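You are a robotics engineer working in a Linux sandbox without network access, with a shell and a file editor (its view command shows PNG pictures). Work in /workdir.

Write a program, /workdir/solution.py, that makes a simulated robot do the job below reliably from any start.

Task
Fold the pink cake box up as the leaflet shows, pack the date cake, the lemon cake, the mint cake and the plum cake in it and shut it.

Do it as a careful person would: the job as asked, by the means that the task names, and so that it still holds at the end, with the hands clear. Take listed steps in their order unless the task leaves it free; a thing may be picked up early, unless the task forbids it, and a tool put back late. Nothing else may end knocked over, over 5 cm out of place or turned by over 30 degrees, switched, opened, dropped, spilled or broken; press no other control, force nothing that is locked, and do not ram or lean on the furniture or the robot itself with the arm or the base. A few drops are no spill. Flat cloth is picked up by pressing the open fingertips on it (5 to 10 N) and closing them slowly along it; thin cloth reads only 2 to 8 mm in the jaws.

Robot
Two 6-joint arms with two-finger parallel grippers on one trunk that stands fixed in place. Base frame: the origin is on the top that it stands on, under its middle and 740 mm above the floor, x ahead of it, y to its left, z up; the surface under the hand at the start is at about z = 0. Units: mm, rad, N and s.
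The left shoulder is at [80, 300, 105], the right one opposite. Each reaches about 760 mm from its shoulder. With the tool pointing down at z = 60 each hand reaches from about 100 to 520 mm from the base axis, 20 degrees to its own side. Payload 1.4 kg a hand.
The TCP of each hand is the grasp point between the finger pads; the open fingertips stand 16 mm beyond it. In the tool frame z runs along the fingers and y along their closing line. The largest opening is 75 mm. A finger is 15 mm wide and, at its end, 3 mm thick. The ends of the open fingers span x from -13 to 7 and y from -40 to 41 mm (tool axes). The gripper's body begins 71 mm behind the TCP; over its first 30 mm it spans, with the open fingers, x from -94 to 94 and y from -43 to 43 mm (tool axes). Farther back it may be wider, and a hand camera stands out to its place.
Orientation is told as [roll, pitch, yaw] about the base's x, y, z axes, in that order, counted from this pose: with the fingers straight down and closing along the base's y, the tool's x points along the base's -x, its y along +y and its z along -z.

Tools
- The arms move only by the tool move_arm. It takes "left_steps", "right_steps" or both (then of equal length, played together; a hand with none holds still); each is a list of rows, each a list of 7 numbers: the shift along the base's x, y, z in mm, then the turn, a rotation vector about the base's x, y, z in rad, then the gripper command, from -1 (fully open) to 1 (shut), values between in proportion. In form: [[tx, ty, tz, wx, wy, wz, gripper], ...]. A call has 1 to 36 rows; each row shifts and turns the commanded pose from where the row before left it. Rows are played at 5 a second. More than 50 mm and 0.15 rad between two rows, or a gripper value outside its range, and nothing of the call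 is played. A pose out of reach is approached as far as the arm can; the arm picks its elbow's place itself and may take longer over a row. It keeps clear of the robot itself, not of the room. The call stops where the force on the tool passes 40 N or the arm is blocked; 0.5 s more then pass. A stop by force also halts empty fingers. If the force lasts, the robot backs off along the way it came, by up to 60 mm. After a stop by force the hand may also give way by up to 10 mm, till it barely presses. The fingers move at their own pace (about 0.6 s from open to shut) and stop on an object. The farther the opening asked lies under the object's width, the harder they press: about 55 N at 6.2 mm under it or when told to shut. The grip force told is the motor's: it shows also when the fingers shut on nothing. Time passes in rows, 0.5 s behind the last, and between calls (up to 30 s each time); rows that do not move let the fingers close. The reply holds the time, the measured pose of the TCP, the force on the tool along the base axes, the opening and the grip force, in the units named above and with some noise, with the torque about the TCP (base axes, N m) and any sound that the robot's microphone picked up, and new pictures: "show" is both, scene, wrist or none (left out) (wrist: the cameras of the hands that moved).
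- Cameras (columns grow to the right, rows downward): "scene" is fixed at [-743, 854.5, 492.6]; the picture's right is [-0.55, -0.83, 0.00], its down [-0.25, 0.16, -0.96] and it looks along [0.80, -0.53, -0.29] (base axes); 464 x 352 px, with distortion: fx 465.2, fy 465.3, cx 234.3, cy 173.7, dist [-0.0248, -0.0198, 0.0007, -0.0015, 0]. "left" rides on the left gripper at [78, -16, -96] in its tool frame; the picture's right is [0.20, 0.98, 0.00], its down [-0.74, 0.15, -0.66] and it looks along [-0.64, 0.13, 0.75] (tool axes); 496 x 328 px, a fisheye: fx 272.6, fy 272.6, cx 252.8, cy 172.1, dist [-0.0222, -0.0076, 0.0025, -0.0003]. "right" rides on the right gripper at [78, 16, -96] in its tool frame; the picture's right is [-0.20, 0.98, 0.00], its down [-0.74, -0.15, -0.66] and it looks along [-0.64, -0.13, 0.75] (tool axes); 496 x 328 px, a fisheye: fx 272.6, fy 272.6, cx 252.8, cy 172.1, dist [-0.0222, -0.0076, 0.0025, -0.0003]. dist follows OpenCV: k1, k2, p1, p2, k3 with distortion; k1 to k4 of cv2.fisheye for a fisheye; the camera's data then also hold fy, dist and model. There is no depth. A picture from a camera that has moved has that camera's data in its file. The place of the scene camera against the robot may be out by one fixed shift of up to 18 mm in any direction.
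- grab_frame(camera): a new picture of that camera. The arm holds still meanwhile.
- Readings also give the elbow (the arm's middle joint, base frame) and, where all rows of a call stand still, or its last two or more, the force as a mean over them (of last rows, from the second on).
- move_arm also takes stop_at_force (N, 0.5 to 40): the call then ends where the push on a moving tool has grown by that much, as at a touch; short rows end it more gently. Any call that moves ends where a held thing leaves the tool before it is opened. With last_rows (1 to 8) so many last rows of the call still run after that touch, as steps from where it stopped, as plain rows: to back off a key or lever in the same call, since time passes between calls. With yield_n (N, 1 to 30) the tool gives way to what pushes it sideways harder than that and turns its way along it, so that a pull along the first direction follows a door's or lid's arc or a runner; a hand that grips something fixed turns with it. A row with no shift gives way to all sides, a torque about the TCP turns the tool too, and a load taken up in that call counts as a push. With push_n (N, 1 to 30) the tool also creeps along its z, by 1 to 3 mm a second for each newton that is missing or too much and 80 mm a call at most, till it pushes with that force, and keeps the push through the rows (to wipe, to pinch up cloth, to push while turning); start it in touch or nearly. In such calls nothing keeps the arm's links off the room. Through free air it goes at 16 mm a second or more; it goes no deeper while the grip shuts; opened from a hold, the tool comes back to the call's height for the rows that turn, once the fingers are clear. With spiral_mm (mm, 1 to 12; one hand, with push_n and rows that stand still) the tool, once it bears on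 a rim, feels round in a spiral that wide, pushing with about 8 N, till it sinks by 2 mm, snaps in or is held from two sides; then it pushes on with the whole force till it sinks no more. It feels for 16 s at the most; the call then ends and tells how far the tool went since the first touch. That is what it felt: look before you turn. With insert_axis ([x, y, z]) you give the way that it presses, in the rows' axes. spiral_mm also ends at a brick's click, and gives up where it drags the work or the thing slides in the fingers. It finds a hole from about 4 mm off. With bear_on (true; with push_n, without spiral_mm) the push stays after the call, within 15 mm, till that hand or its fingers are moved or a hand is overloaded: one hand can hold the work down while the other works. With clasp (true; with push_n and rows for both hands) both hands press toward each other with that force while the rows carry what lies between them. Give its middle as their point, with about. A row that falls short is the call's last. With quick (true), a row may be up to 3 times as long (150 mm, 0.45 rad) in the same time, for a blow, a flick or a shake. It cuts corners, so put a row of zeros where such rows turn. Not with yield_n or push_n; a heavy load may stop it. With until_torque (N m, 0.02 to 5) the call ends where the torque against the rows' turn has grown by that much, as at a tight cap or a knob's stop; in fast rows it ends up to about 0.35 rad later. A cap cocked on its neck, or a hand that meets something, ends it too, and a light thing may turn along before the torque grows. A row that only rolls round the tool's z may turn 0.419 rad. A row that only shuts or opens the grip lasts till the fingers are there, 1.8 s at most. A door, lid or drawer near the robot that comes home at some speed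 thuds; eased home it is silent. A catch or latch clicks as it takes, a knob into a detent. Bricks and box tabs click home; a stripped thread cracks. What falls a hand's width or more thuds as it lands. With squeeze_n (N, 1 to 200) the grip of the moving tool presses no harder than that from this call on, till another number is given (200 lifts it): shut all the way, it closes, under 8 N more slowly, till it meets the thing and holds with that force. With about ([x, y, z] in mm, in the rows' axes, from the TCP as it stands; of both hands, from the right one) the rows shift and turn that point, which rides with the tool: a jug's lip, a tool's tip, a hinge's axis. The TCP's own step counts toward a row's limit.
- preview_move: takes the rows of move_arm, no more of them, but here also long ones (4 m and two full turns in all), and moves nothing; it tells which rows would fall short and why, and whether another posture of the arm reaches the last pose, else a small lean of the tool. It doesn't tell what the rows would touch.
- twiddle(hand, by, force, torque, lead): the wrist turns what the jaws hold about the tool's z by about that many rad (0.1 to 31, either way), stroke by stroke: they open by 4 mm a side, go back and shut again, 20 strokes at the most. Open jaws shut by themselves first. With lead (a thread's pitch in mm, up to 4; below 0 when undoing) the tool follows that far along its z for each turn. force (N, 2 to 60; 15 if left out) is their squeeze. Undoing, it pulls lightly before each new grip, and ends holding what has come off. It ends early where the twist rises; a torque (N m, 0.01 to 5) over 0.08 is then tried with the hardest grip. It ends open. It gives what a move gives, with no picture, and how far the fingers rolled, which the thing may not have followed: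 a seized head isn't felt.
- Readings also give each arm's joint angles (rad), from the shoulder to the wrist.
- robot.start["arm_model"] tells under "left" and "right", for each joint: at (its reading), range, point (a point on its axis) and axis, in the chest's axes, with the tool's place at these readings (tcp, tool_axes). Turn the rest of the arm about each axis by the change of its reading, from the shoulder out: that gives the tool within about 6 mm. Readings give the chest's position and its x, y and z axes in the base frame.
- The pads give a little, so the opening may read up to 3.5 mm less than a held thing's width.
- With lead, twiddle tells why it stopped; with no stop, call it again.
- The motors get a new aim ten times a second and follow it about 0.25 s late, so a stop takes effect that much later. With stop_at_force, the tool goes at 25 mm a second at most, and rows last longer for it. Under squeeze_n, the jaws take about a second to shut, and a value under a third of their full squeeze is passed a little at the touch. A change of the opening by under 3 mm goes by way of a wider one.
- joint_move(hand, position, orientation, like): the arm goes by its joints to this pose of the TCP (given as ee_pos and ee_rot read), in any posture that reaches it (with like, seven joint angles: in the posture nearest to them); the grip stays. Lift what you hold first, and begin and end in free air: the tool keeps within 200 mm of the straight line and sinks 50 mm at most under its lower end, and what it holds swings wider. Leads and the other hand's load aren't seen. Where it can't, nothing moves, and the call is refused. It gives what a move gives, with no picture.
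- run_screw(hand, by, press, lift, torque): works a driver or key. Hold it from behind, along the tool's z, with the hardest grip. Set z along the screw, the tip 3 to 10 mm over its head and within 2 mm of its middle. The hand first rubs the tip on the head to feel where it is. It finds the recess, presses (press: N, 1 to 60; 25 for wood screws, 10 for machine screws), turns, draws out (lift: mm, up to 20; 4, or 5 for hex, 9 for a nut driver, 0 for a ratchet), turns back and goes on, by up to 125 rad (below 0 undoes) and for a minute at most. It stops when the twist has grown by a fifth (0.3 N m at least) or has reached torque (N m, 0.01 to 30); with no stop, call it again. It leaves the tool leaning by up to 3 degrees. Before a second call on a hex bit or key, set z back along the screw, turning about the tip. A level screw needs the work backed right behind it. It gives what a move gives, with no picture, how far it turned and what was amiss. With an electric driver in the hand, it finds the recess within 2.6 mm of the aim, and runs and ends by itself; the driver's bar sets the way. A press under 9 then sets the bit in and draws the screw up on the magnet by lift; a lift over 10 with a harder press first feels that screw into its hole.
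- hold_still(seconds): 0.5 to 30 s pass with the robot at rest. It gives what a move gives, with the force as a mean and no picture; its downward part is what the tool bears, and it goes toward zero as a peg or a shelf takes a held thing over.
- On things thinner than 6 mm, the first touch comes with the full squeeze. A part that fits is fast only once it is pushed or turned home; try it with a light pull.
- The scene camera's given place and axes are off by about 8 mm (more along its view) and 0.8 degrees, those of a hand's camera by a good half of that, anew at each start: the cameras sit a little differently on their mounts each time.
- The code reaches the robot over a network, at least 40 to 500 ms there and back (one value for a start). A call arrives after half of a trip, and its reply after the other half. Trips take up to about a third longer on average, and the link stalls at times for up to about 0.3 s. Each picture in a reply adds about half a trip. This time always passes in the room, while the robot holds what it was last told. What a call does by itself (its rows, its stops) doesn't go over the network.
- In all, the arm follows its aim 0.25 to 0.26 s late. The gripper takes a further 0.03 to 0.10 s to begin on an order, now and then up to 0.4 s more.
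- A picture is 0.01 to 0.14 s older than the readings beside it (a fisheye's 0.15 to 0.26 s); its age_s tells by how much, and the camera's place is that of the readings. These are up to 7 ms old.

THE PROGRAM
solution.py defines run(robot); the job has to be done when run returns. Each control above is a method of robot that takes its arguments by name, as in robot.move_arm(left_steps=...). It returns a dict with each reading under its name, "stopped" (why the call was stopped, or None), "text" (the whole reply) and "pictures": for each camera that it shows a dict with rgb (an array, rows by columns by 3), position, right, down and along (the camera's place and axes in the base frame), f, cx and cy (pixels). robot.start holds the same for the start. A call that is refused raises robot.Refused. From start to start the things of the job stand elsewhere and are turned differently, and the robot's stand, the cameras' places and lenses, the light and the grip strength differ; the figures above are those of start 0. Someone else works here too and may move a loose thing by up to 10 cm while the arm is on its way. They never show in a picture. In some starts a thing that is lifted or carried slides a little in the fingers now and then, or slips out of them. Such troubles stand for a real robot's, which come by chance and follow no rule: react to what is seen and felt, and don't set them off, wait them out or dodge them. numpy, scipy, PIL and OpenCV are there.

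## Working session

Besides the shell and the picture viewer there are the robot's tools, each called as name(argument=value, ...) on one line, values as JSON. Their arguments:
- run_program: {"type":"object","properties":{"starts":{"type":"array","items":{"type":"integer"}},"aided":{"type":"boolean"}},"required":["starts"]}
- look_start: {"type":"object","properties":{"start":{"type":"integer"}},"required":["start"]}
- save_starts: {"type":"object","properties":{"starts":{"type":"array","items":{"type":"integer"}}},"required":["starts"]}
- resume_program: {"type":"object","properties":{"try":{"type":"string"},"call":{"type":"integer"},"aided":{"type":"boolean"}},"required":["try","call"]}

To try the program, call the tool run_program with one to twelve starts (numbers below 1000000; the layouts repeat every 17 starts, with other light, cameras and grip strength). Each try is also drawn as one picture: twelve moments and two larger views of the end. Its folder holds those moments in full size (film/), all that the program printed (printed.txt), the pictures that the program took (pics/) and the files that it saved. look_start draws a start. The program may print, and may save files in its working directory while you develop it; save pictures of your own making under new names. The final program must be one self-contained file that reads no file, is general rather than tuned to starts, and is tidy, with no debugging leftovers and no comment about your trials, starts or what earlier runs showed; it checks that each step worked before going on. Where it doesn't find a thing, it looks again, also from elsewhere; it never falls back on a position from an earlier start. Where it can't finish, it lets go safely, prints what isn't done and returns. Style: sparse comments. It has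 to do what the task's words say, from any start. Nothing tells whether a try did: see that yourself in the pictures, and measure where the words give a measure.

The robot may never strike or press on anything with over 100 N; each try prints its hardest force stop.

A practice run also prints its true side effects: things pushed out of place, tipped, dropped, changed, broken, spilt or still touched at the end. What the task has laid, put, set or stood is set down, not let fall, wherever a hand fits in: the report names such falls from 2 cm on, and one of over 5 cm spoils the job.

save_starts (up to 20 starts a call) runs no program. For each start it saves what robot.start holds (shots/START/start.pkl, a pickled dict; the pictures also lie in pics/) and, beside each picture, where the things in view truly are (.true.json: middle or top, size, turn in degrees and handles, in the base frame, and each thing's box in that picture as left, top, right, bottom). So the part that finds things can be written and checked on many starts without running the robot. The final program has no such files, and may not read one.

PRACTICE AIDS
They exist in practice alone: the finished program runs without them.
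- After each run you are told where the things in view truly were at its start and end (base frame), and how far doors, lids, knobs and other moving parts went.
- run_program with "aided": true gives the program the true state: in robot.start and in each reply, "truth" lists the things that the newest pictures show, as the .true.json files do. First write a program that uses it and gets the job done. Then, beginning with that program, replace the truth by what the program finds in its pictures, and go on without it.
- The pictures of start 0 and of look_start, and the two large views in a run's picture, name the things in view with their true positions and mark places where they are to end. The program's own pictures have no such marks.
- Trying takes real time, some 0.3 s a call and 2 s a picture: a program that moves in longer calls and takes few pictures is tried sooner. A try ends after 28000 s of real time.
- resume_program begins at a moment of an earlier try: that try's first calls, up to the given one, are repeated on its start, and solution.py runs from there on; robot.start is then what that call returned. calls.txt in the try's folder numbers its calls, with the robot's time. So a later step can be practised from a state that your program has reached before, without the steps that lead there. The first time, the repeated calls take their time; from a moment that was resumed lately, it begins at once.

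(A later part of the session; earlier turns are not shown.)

run_program(starts=[1,5], aided=true)

```text
start 1: the program ran to its end; ended at 114 s after 38 calls; force stops 0; side effects: cake box is still touched; cake box right side is still touched; picture: runs/067_start1/film.png
truly, at the start (base frame, mm): pink cake box middle [316.0, 192.0, 2.0], turned 103.0 degrees; date cake middle [674.0, 112.0, 20.0], turned 104.0 degrees; pink cake box inside top [314.0, 192.0, 3.0], turned 103.0 degrees; lemon cake middle [659.0, 201.0, 20.0], turned 100.0 degrees; mint cake middle [570.0, 185.0, 20.0], turned 104.0 degrees; plum cake middle [585.0, 97.0, 20.0], turned 92.0 degrees; pink cake box right front ear middle [402.0, 320.0, 2.0], turned to -0.0 degrees (shut 90.0, open 0.0); pink cake box front wall middle [424.0, 217.0, 2.0], turned to -0.0 degrees (shut 90.0, open 0.0); pink cake box wall top middle [451.0, 223.0, 2.0], turned to -0.0 degrees (shut 90.0, open 0.0); pink cake box inner wall middle [477.0, 230.0, 2.0], turned to 0.0 degrees (shut 90.0, open 0.0); pink cake box right side middle [292.0, 295.0, 2.0], turned to 0.0 degrees (shut 90.0, open 0.0); pink cake box left front ear middle [449.0, 115.0, 2.0], turned to -0.0 degrees (shut 90.0, open 0.0); pink cake box right back ear middle [185.0, 270.0, 2.0], turned to 0.0 degrees (shut 90.0, open 0.0); pink cake box left side middle [340.0, 89.0, 2.0], turned to 0.0 degrees (shut 90.0, open 0.0); cake box leaflet middle [601.0, -169.0, 133.0], turned 166.0 degrees; pink cake box back wall middle [208.0, 167.0, 2.0], turned to -0.0 degrees (shut 90.0, open 0.0)
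truly, at the end (base frame, mm): pink cake box middle [317.0, 163.0, 2.0], turned 88.0 degrees; date cake middle [674.0, 112.0, 20.0], turned 104.0 degrees; pink cake box inside top [316.0, 163.0, 3.0], turned 88.0 degrees; lemon cake middle [659.0, 201.0, 20.0], turned 100.0 degrees; mint cake middle [570.0, 185.0, 20.0], turned 104.0 degrees; plum cake middle [585.0, 97.0, 20.0], turned 92.0 degrees; pink cake box right side middle [322.0, 269.0, 2.0], turned to 0.1 degrees (shut 90.0, open 0.0); pink cake box back wall middle [207.0, 168.0, 2.0], turned to 0.1 degrees (shut 90.0, open 0.0); pink cake box left side middle [313.0, 57.0, 2.0], turned to 0.3 degrees (shut 90.0, open 0.0); pink cake box right back ear middle [212.0, 273.0, 2.0], turned to 0.1 degrees (shut 90.0, open 0.0); pink cake box right front ear middle [434.0, 264.0, 2.0], turned to 0.3 degrees (shut 90.0, open 0.0); pink cake box left back ear middle [203.0, 62.0, 2.0], turned to 0.1 degrees (shut 90.0, open 0.0); pink cake box front wall middle [428.0, 158.0, 2.0], turned to 1.1 degrees (shut 90.0, open 0.0); pink cake box wall top middle [456.0, 157.0, 3.0], turned to -0.0 degrees (shut 90.0, open 0.0); pink cake box left front ear middle [425.0, 53.0, 2.0], turned to 0.4 degrees (shut 90.0, open 0.0); pink cake box lid middle [101.0, 172.0, 2.0], turned to -0.2 degrees (shut 90.0, open 0.0)
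truly, parts that move: pink cake box right front ear turns from 90 (shut) to 0 (open) degrees: -0 at the start, -0 to 0.3 on the way, 0.3 at the end; pink cake box front wall turns from 90 (shut) to 0 (open) degrees: -0 at the start, -0 to 1.1 on the way, 1.1 at the end; pink cake box wall top turns from 90 (shut) to 0 (open) degrees: -0 at the start, -0 to -0 on the way, -0 at the end; pink cake box inner wall turns from 90 (shut) to 0 (open) degrees: 0 at the start, 0 to 0 on the way, -0 at the end; pink cake box right side turns from 90 (shut) to 0 (open) degrees: 0 at the start, 0 to 0.6 on the way, 0.1 at the end; pink cake box left front ear turns from 90 (shut) to 0 (open) degrees: -0 at the start, -0 to 0.4 on the way, 0.4 at the end; pink cake box right back ear turns from 90 (shut) to 0 (open) degrees: 0 at the start, 0 to 0.1 on the way, 0.1 at the end; pink cake box left side turns from 90 (shut) to 0 (open) degrees: 0 at the start, 0 to 0.3 on the way, 0.3 at the end

start 5: the program ran to its end; ended at 69 s after 28 calls; force stops 0; side effects: none; picture: runs/067_start5/film.png
truly, at the start (base frame, mm): pink cake box middle [365.0, 193.0, 2.0], turned 60.0 degrees; date cake middle [601.0, 187.0, 20.0], turned -45.0 degrees; pink cake box inside top [363.0, 194.0, 3.0], turned 60.0 degrees; lemon cake middle [660.0, 119.0, 20.0], turned -49.0 degrees; mint cake middle [728.0, 178.0, 20.0], turned -45.0 degrees; plum cake middle [669.0, 246.0, 20.0], turned -57.0 degrees; pink cake box right side middle [418.0, 285.0, 2.0], turned to 0.0 degrees (shut 90.0, open 0.0); pink cake box right back ear middle [322.0, 340.0, 2.0], turned to 0.0 degrees (shut 90.0, open 0.0); pink cake box back wall middle [269.0, 249.0, 2.0], turned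 to -0.0 degrees (shut 90.0, open 0.0); pink cake box right front ear middle [515.0, 228.0, 2.0], turned to -0.0 degrees (shut 90.0, open 0.0); pink cake box front wall middle [461.0, 138.0, 2.0], turned to -0.0 degrees (shut 90.0, open 0.0); cake box leaflet middle [539.0, -149.0, 133.0], turned 177.0 degrees; pink cake box right lid wing middle [223.0, 386.0, 2.0], turned to 0.0 degrees (shut 90.0, open 0.0); pink cake box wall top middle [484.0, 124.0, 2.0], turned to -0.0 degrees (shut 90.0, open 0.0); pink cake box left side middle [312.0, 102.0, 2.0], turned to -0.0 degrees (shut 90.0, open 0.0); pink cake box lid middle [178.0, 301.0, 2.0], turned to 0.0 degrees (shut 90.0, open 0.0)
truly, at the end (base frame, mm): pink cake box middle [366.0, 195.0, 2.0], turned 60.0 degrees; date cake middle [601.0, 187.0, 20.0], turned -45.0 degrees; pink cake box inside top [365.0, 196.0, 3.0], turned 60.0 degrees; lemon cake middle [660.0, 119.0, 20.0], turned -49.0 degrees; mint cake middle [728.0, 178.0, 20.0], turned -45.0 degrees; plum cake middle [669.0, 246.0, 20.0], turned -57.0 degrees; pink cake box right side middle [418.0, 284.0, 12.0], turned to 26.3 degrees (shut 90.0, open 0.0); pink cake box back wall middle [271.0, 251.0, 2.0], turned to 0.0 degrees (shut 90.0, open 0.0); pink cake box left side middle [313.0, 103.0, 2.0], turned to 0.1 degrees (shut 90.0, open 0.0); pink cake box front wall middle [462.0, 139.0, 2.0], turned to 0.0 degrees (shut 90.0, open 0.0); pink cake box right front ear middle [515.0, 227.0, 12.0], turned to -0.0 degrees (shut 90.0, open 0.0); pink cake box left back ear middle [218.0, 159.0, 2.0], turned to 0.1 degrees (shut 90.0, open 0.0); pink cake box right back ear middle [323.0, 339.0, 12.0], turned to 0.0 degrees (shut 90.0,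 open 0.0); pink cake box wall top middle [486.0, 125.0, 2.0], turned to -0.0 degrees (shut 90.0, open 0.0); pink cake box left front ear middle [410.0, 47.0, 2.0], turned to -0.0 degrees (shut 90.0, open 0.0); pink cake box inner wall middle [509.0, 111.0, 2.0], turned to -0.0 degrees (shut 90.0, open 0.0)
truly, parts that move: pink cake box right side turns from 90 (shut) to 0 (open) degrees: 0 at the start, 0 to 26.3 on the way, 26.3 at the end; pink cake box right back ear turns from 90 (shut) to 0 (open) degrees: 0 at the start, 0 to 0 on the way, 0 at the end; pink cake box back wall turns from 90 (shut) to 0 (open) degrees: -0 at the start, -0 to 0.1 on the way, 0 at the end; pink cake box right front ear turns from 90 (shut) to 0 (open) degrees: -0 at the start, -0 to -0 on the way, -0 at the end; pink cake box front wall turns from 90 (shut) to 0 (open) degrees: -0 at the start, -0 to -0 on the way, 0 at the end; pink cake box right lid wing turns from 90 (shut) to 0 (open) degrees: 0 at the start, 0 to 0 on the way, 0 at the end; pink cake box wall top turns from 90 (shut) to 0 (open) degrees: -0 at the start, -0 to -0 on the way, -0 at the end; pink cake box left side turns from 90 (shut) to 0 (open) degrees: -0 at the start, -0 to 0.1 on the way, 0.1 at the end
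```

```bash
cd /workdir; for r in runs/067_*; do echo $r; grep -v '^ *$' $r/printed.txt | cut -c1-170 | tail -90; done
```

```text
runs/067_start1
   #0 truth box (316,192,13)
seat [-0.6 -5.9 16.3] 0.73
   #6 see l 0.91 h0.8 (316,192,13) d(3,2,-0.1)
   #6 see l 0.89 h0.4 (316,192,13) d(-1,4,-0.4)
   #6 see l 0.91 h0.3 (316,192,13) d(-1,4,-0.4)
seat [ 3.6 -0.9 21.1] 0.74
   #12 see r 0.91 h1.3 (316,192,13) d(-1,3,-0.2)
   #12 see r 0.92 h0.4 (316,192,13) d(-1,2,0.0)
   #12 see r 0.90 h0.5 (316,192,13) d(-1,1,-0.0)
MARK survey 12 {}
plan (315,193,13) left (0, 15) 25 hold [-30.2   0.    3. ] [ 0.2  0.4 -0.9]
   #17 see l 0.89 h0.4 (316,193,13) d(0,1,-0.1)
   #19 see l 0.88 h0.8 (317,189,11) d(1,1,0.0) side+ 1(-3~3)
   #21 see l 0.89 h0.8 (318,184,9) d(1,2,-0.4) side+ 0(-3~3)
   #23 see l 0.89 h0.8 (318,179,6) d(0,2,0.1) side+ 1(-3~3)
   #25 see l 0.89 h0.8 (316,173,3) d(1,2,0.2) side+ 0(-3~3)
plan (316,175,3) left (0, 15) 24 hold [-30.2  -0.    3. ] [ 0.2  0.4 -0.9]
   #31 see l 0.89 h0.4 (317,174,3) d(0,2,0.1)
   #33 see l 0.89 h0.8 (318,170,1) d(-0,1,0.1) side+ 0(-2~3)
   #35 see l 0.88 h0.8 (318,166,-1) d(-0,1,0.2) side+ 0(-2~3)
   #37 see l 0.89 h0.8 (317,163,-2) d(-0,2,-0.1) side+ 0(-2~3)
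   #38 left hand out of reach, approached as far as the arm can: row 16 (row 16: the arm would meet the other arm; short by 5.0 mm and 0.017 rad)
Traceback (most recent call last):
  File "solution.py", line 1633, in run
    try: main(d)
         ~~~~^^^
  File "solution.py", line 1640, in main
    for s in '+-': d.fold_flap('side' + s, 76, 142); d.mark('side' + s)
                   ~~~~~~~~~~~^^^^^^^^^^^^^^^^^^^^^
  File "solution.py", line 1497, in fold_flap
    self.pry(name)
    ~~~~~~~~^^^^^^
  File "solution.py", line 1469, in pry
    arm.follow(way)
    ~~~~~~~~~~^^^^^
  File "solution.py", line 429, in follow
    return self.play(q, load, [0 if w['shut'] else w['opening'] for w in fine], **options)
           ~~~~~~~~~^^^^^^^^^^^^^^^^^^^^^^^^^^^^^^^^^^^^^^^^^^^^^^^^^^^^^^^^^^^^^^^^^^^^^^
  File "solution.py", line 485, in play
    raise Barred(f'on the {self.side}, {refusal[2]}')
<run_path>.Barred: on the left, the arm would meet the other arm
runs/067_start5
   #0 truth box (365,193,-30)
seat [ 3.  -2.3  5.2] 0.75
   #6 see l 0.90 h1.2 (365,193,-30) d(9,5,-1.3)
   #6 see l 0.92 h0.6 (365,193,-30) d(9,3,-0.3)
   #6 see l 0.92 h0.5 (365,193,-30) d(10,3,-0.1)
seat [ 7.2 -1.1 18.2] 0.76
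   #12 see r 0.89 h1.1 (365,193,-30) d(4,1,-1.1)
   #12 see r 0.91 h0.4 (365,193,-30) d(3,-1,-1.5)
   #12 see r 0.91 h0.4 (365,193,-30) d(4,-2,-1.4)
MARK survey 12 {}
plan (367,190,-31) left (0, 0) 13 hold [-10.1  -0.    3. ] [ 0.5  0.2 -0.8]
   #17 see l 0.90 h0.5 (365,194,-30) d(8,-2,-2.0)
   #19 see l 0.90 h0.7 (366,194,-30) d(8,-1,-1.8) side+ 0(+0~3)
   #21 see l 0.90 h0.7 (366,194,-30) d(9,-1,-1.8) side+ 0(+0~3)
   #24 see l 0.90 h0.7 (366,194,-30) d(9,0,-2.0) side+ 4(-0~3)
   #27 see l 0.88 h0.6 (366,195,-30) d(11,-1,-2.0) side+ 26(-2~2)
   #28 right hand out of reach, approached as far as the arm can: row 8 (row 8: the arm would meet the other arm; short by 28.0 mm and 0.017 rad)
'+-': d.fold_flap('side' + s, 76, 142); d.mark('side' + s)
                   ~~~~~~~~~~~^^^^^^^^^^^^^^^^^^^^^
  File "solution.py", line 1499, in fold_flap
    self.sweep(name, top)
    ~~~~~~~~~~^^^^^^^^^^^
  File "solution.py", line 1479, in sweep
    arm, R = self.begin(sweep_task(name, self.angles, top))
             ~~~~~~~~~~^^^^^^^^^^^^^^^^^^^^^^^^^^^^^^^^^^^^
  File "solution.py", line 1439, in begin
    plan = self.arrange(task)
  File "solution.py", line 1417, in arrange
    self.let_go()
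    ~~~~~~~~~~~^^
  File "solution.py", line 1401, in let_go
    arm.follow(Way(points=[arm.at]).to(force=0.7 * arm.at['force'] * Z).to().to(arm.at['p'] * (1, 1, 0) + 63 * Z, speed=30))
    ~~~~~~~~~~^^^^^^^^^^^^^^^^^^^^^^^^^^^^^^^^^^^^^^^^^^^^^^^^^^^^^^^^^^^^^^^^^^^^^^^^^^^^^^^^^^^^^^^^^^^^^^^^^^^^^^^^^^^^^^
  File "solution.py", line 429, in follow
    return self.play(q, load, [0 if w['shut'] else w['opening'] for w in fine], **options)
           ~~~~~~~~~^^^^^^^^^^^^^^^^^^^^^^^^^^^^^^^^^^^^^^^^^^^^^^^^^^^^^^^^^^^^^^^^^^^^^^
  File "solution.py", line 485, in play
    raise Barred(f'on the {self.side}, {refusal[2]}')
<run_path>.Barred: on the right, the arm would meet the other arm
```

```bash
cd /workdir && for r in $(ls -d runs/0[0-3]*); do if grep -q squeeze_n $r/solution.py; then echo "== $r"; grep -n squeeze_n $r/solution.py | tail -2 | cut -c1-200; fi; done 2>/dev/null | head -50; ls old
```

```text
== runs/012_start7
304:    rep(d.play({L: [P(3, 62, 20)] * 5}, {L: 1}, squeeze_n=15, show='wrist'))
== runs/013_start7
356:    rep(d, H, d.play({h: [P(3.5, w - yp, 20)] * 4}, {h: 1}, squeeze_n=18))
373:    rep(d, H, d.play({h: d.line(h, A(90 - t0, r), step=5)}, {h: np.linspace(G(o), 1, 6)[1:]}, squeeze_n=200))
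== runs/014_start7
373:    rep(d, H, d.play({h: d.line(h, A(90 - t0, r), step=5)}, {h: np.linspace(G(o), 1, 6)[1:]}, squeeze_n=200))
398:    rep(d, H, d.play({h: [P(*TO(a0), 15)] * 3}, {h: G(TO(a0)[1] - 8)}, squeeze_n=12))
== runs/015_start1
373:    rep(d, H, d.play({h: d.line(h, A(90 - t0, r), step=5)}, {h: np.linspace(G(o), 1, 6)[1:]}, squeeze_n=200))
398:    rep(d, H, d.play({h: [P(*TO(a0), 15)] * 3}, {h: G(TO(a0)[1] - 8)}, squeeze_n=12))
== runs/016_start1
400:    rep(d, H, d.play({h: [P(*TO(a0), F)] * 4}, {h: 1}, squeeze_n=sq))
406:    d.go(h, P(TO(a)[0], 75, 0, 10), g=-1, squeeze_n=200)
== runs/017_start1
406:    d.go(h, P(TO(a)[0], 75, 0, 10), g=-1, squeeze_n=200)
425:        d.go(L, [pose([0, 0, 50]) @ S(a0 - 15, 60), S(a0 - 15, 60)], g=G(60), squeeze_n=200)
== runs/018_start1
406:    d.go(h, P(TO(a)[0], 75, 0, 10), g=-1, squeeze_n=200)
426:        d.go(L, [pose([0, 0, 50]) @ S(a0 - 15, 60), S(a0 - 15, 60)], g=G(60), squeeze_n=200)
== runs/019_start1
406:    d.go(h, P(TO(a)[0], 75, 0, 10), g=-1, squeeze_n=200)
422:        d.go(L, [pose([0, 0, 50]) @ S(a0 - 15, 60), S(a0 - 15, 60)], g=G(30), squeeze_n=200)
== runs/020_start1
367:    d.jgo(h, P(t0, 75, 0, 60), g=-1, squeeze_n=200)
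369:    rep(d, H, d.play({h: [P(t0, O(t0), F)] * 4}, {h: 1}, squeeze_n=sq), h)
src1
```

```bash
cd /workdir && sed -n '355,385p' runs/020_start1/solution.py | cut -c1-190; grep -v '^ *$' runs/020_start1/printed.txt | cut -c1-150 | head -40; for r in 021 022 023 024 025 026 027 028 029; do echo == $r; grep -v '^ *$' runs/${r}_*/printed.txt | cut -c1-130 | tail -9; done
```

```text
def pinch(d, H, w, a0, F=27, sq=9, tmax=49, h=L, gap=6):
    f = pick_flip(H, h); sg = 1 - 2 * f
    yp = max(-30, w * np.cos(a0 * DEG) + 1.5 + gap - 75)
    def P(t, o, F=0, z=3.0):
        p = vec(0, yp, z)
        return loaded(h, H @ at_tip(p, lean(-t, f), -sg * o / 2), -F * Z, apply(H, p))
    E = lambda a, r=w: vec(-yp + r * np.cos(a * DEG) + 1.5 * np.sin(a * DEG), r * np.sin(a * DEG) - 1.5 - 1.5 * np.cos(a * DEG))
    t0 = -3 if a0 < 20 else 0
    h0 = E(a0) @ vec(-np.sin(t0 * DEG), np.cos(t0 * DEG))
    A = np.arange(a0, 135, 1.0); e = np.array([E(a) for a in A]); n = np.linalg.norm(e, axis=1)
    ts = (np.arctan2(e[:, 1], e[:, 0]) - np.arcsin(np.minimum(1, h0 / n))) / DEG
    O = lambda t: np.interp(t, np.maximum.accumulate(ts), np.sqrt(np.maximum(n * n - h0 * h0, 400)))
    d.jgo(h, P(t0, 75, 0, 60), g=-1, squeeze_n=200)
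    rep(d, H, d.go(h, [P(t0, 75, 0, 10), P(t0, 75, 8, 4), P(t0, 75, F)], step=12), h)
    rep(d, H, d.play({h: [P(t0, O(t0), F)] * 4}, {h: 1}, squeeze_n=sq), h)
    r = rep(d, H, d.go(h, [P(t, O(t), F) for t in np.linspace(t0, tmax, 8)[1:]], step=45, ang=.145), h)
    for i in range(2):
        r = rep(d, H, d.play({h: d.line(h, P(tmax, r[h + '_opening'], F)) * 1}, show='wrist' if i else None), h)
    o = r[h + '_opening']
    if o < 30 and r[h + '_grip_force'] > 4: d.rec(d.robot.hold_still(seconds=6))
    os = np.linspace(o, 75, 8)[1:]
    d.play({h: [P(t, k, F) for t, k in zip(np.linspace(tmax, 0, 8)[1:], os)] + [P(0, 75, F / 2), P(0, 75, 0, 6)]}, {h: [G(k + 12) for k in os]})
    return d.go(h, P(0, 75, 0, 60), show='wrist')

def main(d):
    for n in 'side+', 'side-':
        for i in range(4):
            a0 = d.known.get(n, 0)
            if a0 > 70: break
            print('==', n, a0)
            pinch(d, d.B @ crease(n), 48, a0)
   #0 box [316.0, 192.0, 2.0] 103.0 tilt 0
== side+ 0.0
   2 lean 2 [  0.2 -15.7   1.    0.4  59.3  -1.1] F [-0. -1. 27.] o 75.0 g 0.1
   3 lean 2 [ -0.3 -14.6   1.   -0.   50.   -1.6] F [ 0.  1. 25.] o 64.7 g 10.5
   4 lean -46 [ -2.  -19.1   0.3  -2.6   4.5  24.6] F [-1. -0. 23.] o 33.9 g 0.0
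   5 lean -46 [ -2.  -18.7   0.2  -2.1 -14.8   4.2] F [-2.  2. 21.] o 5.6 g 0.0
   #6 box [317.0, 194.0, 2.0] 103.0 tilt 0, side+:4
   6 lean -47 [ -2.1 -20.2  -1.3  -2.1 -20.2  -1.3] F [-0.  2. 26.] o 0.0 g 15.1
   #9 box [316.0, 194.0, 2.0] 103.0 tilt 0
== side+ 4.2
   11 lean 1 [  0.4 -15.2   1.1   0.4  59.8  -0.8] F [-1. -1. 26.] o 75.0 g 0.1
   12 lean 2 [ -0.3 -15.3   0.9  -0.1  48.7  -1.7] F [ 1. -1. 25.] o 64.1 g 6.4
   13 lean -49 [ -2.  -13.3   0.3  -2.   18.9  36.9] F [-2.  5. 19.] o 48.8 g 0.0
   14 lean -50 [ -1.8 -10.8   0.4  -1.8  17.5  33.9] F [-2.  6. 23.] o 43.8 g 6.7
   #15 box [317.0, 186.0, 2.0] 102.0 tilt 0, side+:54
   15 lean -50 [ -1.8 -11.    0.4  -1.8  17.1  34. ] F [-2.  6. 23.] o 43.8 g 6.1
   #17 box [317.0, 186.0, 2.0] 102.0 tilt 0, side+:22
== side+ 21.5
   19 lean -2 [ -0.2 -16.5   0.3  -0.1  57.4   2.3] F [ 1. -1. 26.] o 73.9 g 0.1
   20 lean -1 [  0.7 -14.3   1.    0.5  45.2   2. ] F [ 0. -0. 24.] o 59.5 g 6.0
   21 lean -51 [-1.5 -6.8  0.6 -1.3 19.6 33.5] F [-3.  9. 22.] o 42.2 g 8.6
   22 lean -52 [-2.  -6.2  0.2 -1.5 19.8 33.3] F [-2.  8. 22.] o 42.1 g 9.2
   #23 box [318.0, 186.0, 2.0] 102.0 tilt 0, side+:77
   23 lean -52 [-2.  -6.2  0.3 -1.5 19.8 33.4] F [-2.  8. 21.] o 42.1 g 9.2
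   #25 box [317.0, 183.0, 2.0] 102.0 tilt 0, side+:40
== side+ 40.0
   27 lean -2 [  0.3 -23.7   0.9   0.3  50.9   3.1] F [ 1.  1. 24.] o 74.6 g 0.2
   28 lean -1 [  0.2 -21.8   0.7  -0.3  35.2   1.5] F [ 0.  1. 26.] o 57.0 g 2.6
   29 lean -48 [ -1.1 -26.4  -0.2  -1.2 -13.6  14.1] F [-0.  4. 26.] o 19.2 g 0.0
   30 lean -49 [ -1.1 -22.3   1.1  -1.2 -16.1   8.4] F [-1.  3. 22.] o 9.6 g 9.6
   #31 box [317.0, 185.0, 2.0] 103.0 tilt 0, side+:144, bear+:-16, fear+:-16
   31 lean -50 [ -1.3 -22.7   0.2  -1.2 -16.3   7.8] F [-1.  6. 24.] o 9.9 g 10.8
   #34 box [317.0, 184.0, 2.0] 103.0 tilt 0, side+:85, bear+:-7, fear+:-7
== side- 0.0
   36 lean 1 [ -2.7  59.4  -1.4  -2.6 -15.    0.6] F [-0. -4. 24.] o 74.4 g 0.1
37  l p [337.1  85.9  18.2] dp [0. 0. 0.] dq [-0.1  0.  -0.1  0.1 -0.  -0.1] F [0.1, 0.2, -0.6] o 65.7 stopped in row 4 (left hand): the force on the 
   37 lean 2 [ -0.4  50.9   1.   -0.3 -14.8   3.3] F [-0. -0. -1.] o 65.7 g 0.1
   38 lean -45 [ -1.3   4.8  21.6  -0.8 -18.6  -2. ] F [ 0. -1. 25.] o 33.3 g 0.1
   39 lean -45 [ -2.2 -10.5   5.4  -2.  -18.2  -2.3] F [-0. -0. 26.] o 10.9 g 0.1
   #40 box [319.0, 180.0, 2.0] 102.0 tilt 0, side-:1
== 021
   #32 truth box [316.0, 192.0, 2.0] 103.0 tilt 0, side-:1
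   #36 truth box [316.0, 192.0, 2.0] 103.0 tilt 0
   NEAR right {'reach': -4}
   #38 swept tip [ 14.2 -26.4   8.2] err [ 14.2  -1.3 -16.3] F [ 1. -1. -6.] o 40.0 g 0.1
   #39 truth box [316.0, 192.0, 2.0] 103.0 tilt 0
   NEAR right {'reach': 1}
   #42 truth box [316.0, 192.0, 2.0] 103.0 tilt 0
MARK b 42
   #43 truth box [316.0, 192.0, 2.0] 103.0 tilt 0
== 022
   #24 [ 0. -6.  3.] tip [-1.7 41.1  2.4] err [-1.7 -6.9  2.4] F [ 1. -2. -4.] o 30.9 g 1.0
   #25 [ 0. -6.  2.] tip [ 3.2 28.2  7.8] err [  3.2 -19.2   0.3] F [ 1. -1.  1.] o 30.7 g 0.0
   #26 [ 0. -7.  1.] tip [ 6.4 24.3 16.7] err [  6.4 -21.4   1.9] F [-1. -0.  1.] o 30.7 g 0.1
   #27 [-0. -7. -0.] tip [ 4.9 18.  22.3] err [  4.9 -24.8   0.5] F [-0. -0.  2.] o 30.7 g 0.1
   #28 [-0. -6. -1.] tip [ 6.6 15.9 27.6] err [  6.6 -22.9  -0.6] F [-1. -0.  1.] o 30.7 g 0.1
   #29 [ 0. -6. -2.] tip [ 5.5  8.3 32.5] err [  5.5 -25.7  -1.5] F [1. 0. 1.] o 30.7 g 0.1
   #30 [-0. -1.  1.] tip [ 1.3 31.2 35.6] err [ 1.3 -2.7  1.6] F [ 0. -0. -0.] o 30.7 g 0.1
   #31 [0. 0. 0.] tip [-0.6 43.8 43.3] err [-0.6  1.4  0.9] F [ 1. -1.  2.] o 30.7 g 0.1
   #32 truth box [316.0, 192.0, 2.0] 103.0 tilt 0
== 023
   #24 [ 0. -6.  3.] tip [-2.3 45.4  1.2] err [-2.3 -2.6  1.2] F [ 1. -3. -0.] lean 20.7 o 75.0 g 0.2
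   #25 [ 0. -6.  2.] tip [-1.  33.4 11.4] err [ -1.  -14.    3.9] F [0. 0. 1.] lean 23.7 o 75.0 g 0.1
   #26 [ 0. -7.  1.] tip [-0.3 25.3 20.3] err [ -0.3 -20.4   5.5] F [-1.  0.  1.] lean 25.6 o 75.0 g 0.1
   #27 [-0. -7. -0.] tip [ 0.6 21.5 26. ] err [  0.6 -21.3   4.3] F [ 0. -1.  1.] lean 25.6 o 75.0 g 0.0
   #28 [-0. -6. -1.] tip [-0.2 16.  31.5] err [ -0.2 -22.8   3.3] F [-1. -1.  2.] lean 25.6 o 75.0 g 0.1
   #29 [ 0. -6. -2.] tip [ 1.2 12.7 36. ] err [  1.2 -21.3   2. ] F [ 1. -0.  1.] lean 25.6 o 75.0 g 0.0
   #30 [-0. -1.  1.] tip [ 0.8 30.2 36.5] err [ 0.8 -3.7  2.6] F [ 2.  1. -1.] lean 21.4 o 75.0 g 0.1
   #31 [0. 0. 0.] tip [ 0.3 42.2 43.2] err [ 0.3 -0.3  0.8] F [-0.  0.  1.] lean 20.3 o 75.0 g 0.1
   #32 truth box [316.0, 192.0, 2.0] 103.0 tilt 0
== 024
   #31 up tip [-5.3 18.  21.2] err [ -5.3 -28.6   9.6] F [ 1. -1.  0.] lean 27.2 o 0.0 g 45.7
   #33 truth box [318.0, 190.0, 2.0] 102.0 tilt 0
   #34 truth box [318.0, 190.0, 2.0] 102.0 tilt 0
== -8 10 75
   #36 push tip [ 3.5 23.5  6. ] err [  3.5 -24.5   6. ] F [ 0. -6. -8.] lean -2.3 o 74.2 g 0.1
   #37 truth box [318.0, 190.0, 2.0] 102.0 tilt 0
   #37 up tip [7.3 7.3 5.6] err [  7.3 -39.3  -6. ] F [-0.  0.  1.] lean 1.2 o 74.7 g 0.0
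   #39 truth box [318.0, 190.0, 2.0] 102.0 tilt 0
   #40 truth box [318.0, 190.0, 2.0] 102.0 tilt 0
== 025
   #61 up tip [-12.4  21.8  24.6] err [-12.4 -30.8  13. ] F [ 1. -0.  1.] lean 23.5 o 40.0 g 0.1
== lean 15 push 10 o 40 yaw -90 pitch 0 down 2
   #64 push camdir [-0.   1.  -0.3] tip [-1.6 45.   2.3] err [-1.6 -9.   2.3] F [ 1. -8. -6.] lean 17.3 o 40.1 g 0.2
   #65 truth box [317.0, 191.0, 2.0] 103.0 tilt 0
   #65 up tip [ 1.4 16.  17.4] err [  1.4 -36.5   5.8] F [-0.  0.  1.] lean 24.4 o 40.0 g 0.1
== lean 35 push 10 o 75 yaw 0 pitch 0 down 2
   #68 push camdir [-1. -0. -0.] tip [-1.7 43.9  3.4] err [-1.7 -4.1  3.4] F [ -2. -12.  -4.] lean 36.2 o 75.0 g 0.2
   #69 truth box [317.0, 191.0, 2.0] 103.0 tilt 0
   #69 up tip [-8.7 14.5 23.7] err [ -8.7 -32.   12.1] F [-0. -0.  1.] lean 43.3 o 75.0 g 0.0
== 026
   1.6 [-2.4 54.   1.4] [  2. -11.  -3.] -0.0
   2.4 [-2.5 54.   1.5] [  3. -11.  -0.] -0.0
   3.2 [-2.7 53.8  1.8] [ 2. -9.  2.] 0.1
   4.0 [-2.6 53.7  1.9] [  1. -10.   1.] 0.3
   4.8 [-2.6 53.7  2.1] [ -0. -10.   2.] 0.5
   5.6 [-2.9 53.5  3.2] [-0. -9.  2.] 1.7
   6.4 [-2.8 53.5  3.6] [-0. -8.  2.] 2.2
   7.2 [-2.7 53.7  4.7] [ 0. -7.  2.] 3.1
   8.0 [-5.9 25.2 16.8] [-1. -1.  1.] 1.2
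== 027
   #10 [-0. -6. -2.] tip [ 4.7  9.6 30.2] err [  4.7 -25.4  -1. ] F [1. 0. 0.] lean 12.2 o 65.0 g 0.1
   #11 truth box [316.0, 192.0, 2.0] 103.0 tilt 0
   #11 [ 0. -4. -2.] tip [ 3.8  2.5 35.1] err [  3.8 -17.4  -0.1] F [-1.  1.  0.] lean 9.9 o 43.1 g 0.0
   #12 truth box [316.0, 192.0, 2.0] 103.0 tilt 0
   #12 [-0. -4. -0.] tip [  4.5 -13.9  36.5] err [  4.5 -15.7   1. ] F [ 1. -1. -0.] lean 9.3 o 43.1 g 0.0
   #13 truth box [316.0, 192.0, 2.0] 103.0 tilt 0
   #13 [-0. -3. -3.] tip [ 10.1 -34.1  25.6] err [ 10.1 -11.6  -1.4] F [-1. -4. -2.] lean 8.5 o 42.9 g 0.0
   #15 truth box [316.0, 192.0, 2.0] 103.0 tilt 0
MARK side+ 15
== 028
   #14 [ 0. -5.  0.] tip [-0.1 15.7 27.7] err [ -0.1 -18.8   3.9] F [ 1. -1.  1.] lean 19.3 o 41.0 g 0.0
   #15 truth box [316.0, 192.0, 2.0] 103.0 tilt 0
   #15 [-0. -3.  2.] tip [ 0.5  5.2 35.4] err [  0.5 -15.6   5.6] F [ 0. -0.  1.] lean 19.0 o 41.0 g 0.1
   #16 truth box [316.0, 192.0, 2.0] 103.0 tilt 0
   #16 [ 0. -4.  0.] tip [ -1.  -16.6  39.9] err [ -1.  -18.4   4.4] F [1. 0. 1.] lean 19.1 o 41.0 g 0.1
   #17 truth box [316.0, 192.0, 2.0] 103.0 tilt 0
   #17 [-0. -3. -3.] tip [ -0.1 -35.1  23.6] err [ -0.1 -12.5  -3.4] F [-1. -1. -1.] lean 17.8 o 41.0 g 0.0
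   #19 truth box [316.0, 192.0, 2.0] 103.0 tilt 0
MARK side+ 19
== 029
lean 5 push 7 down 15 pitch 0 angle 3.1 tip [-1.6 42.   2. ] 0.7 1.3 1.8 4.4 23.4 y [41.7  3.4]
lean 5 push 10 down 15 pitch 0 angle 2.7 tip [-0.7 42.7  1. ] 0.7 1.3 1.7 2.0 2.6 3.9 8.3 15.5 y [41.9  2.2]
lean 3 push 10 down 15 pitch 0 angle 4.2 tip [-0.5 41.5  2.3] 0.7 1.0 1.1 1.6 2.1 4.6 11.1 y [41.2  2.6]
lean 8 push 10 down 15 pitch 0 angle 3.4 tip [-1.7 42.6  2. ] 0.9 1.2 1.6 1.8 2.4 2.9 7.6 20.3 y [41.5  4.1]
lean 12 push 10 down 15 pitch 0 angle 4.1 tip [-1.7 41.4  3.3] 1.5 1.7 2.0 2.4 2.8 3.7 11.9 y [41.3  2.5]
lean 5 push 10 down 2 pitch 20 angle 2.5 tip [ 1.  43.   3.4] 0.2 0.6 1.2 2.1 2.9 3.2 4.6 7.4 12.0 y [42.6  0.2]
lean 5 push 10 down 2 pitch -20 angle 2.3 tip [-3.5 42.3  4. ] 0.7 1.1 1.4 1.8 3.2 9.1 y [41.3  6.7]
lean 5 push 10 down 15 pitch 20 angle 2.3 tip [ 1.3 41.8  3.5] 0.3 0.5 1.0 2.2 2.7 3.0 4.0 6.8 10.9 y [41.5  0.2]
lean 5 push 10 down 15 pitch -20 angle 2.1 tip [-3.9 42.3  3.5] 0.5 0.9 1.4 1.7 2.8 6.6 30.5 y [29.5 14.9]
```

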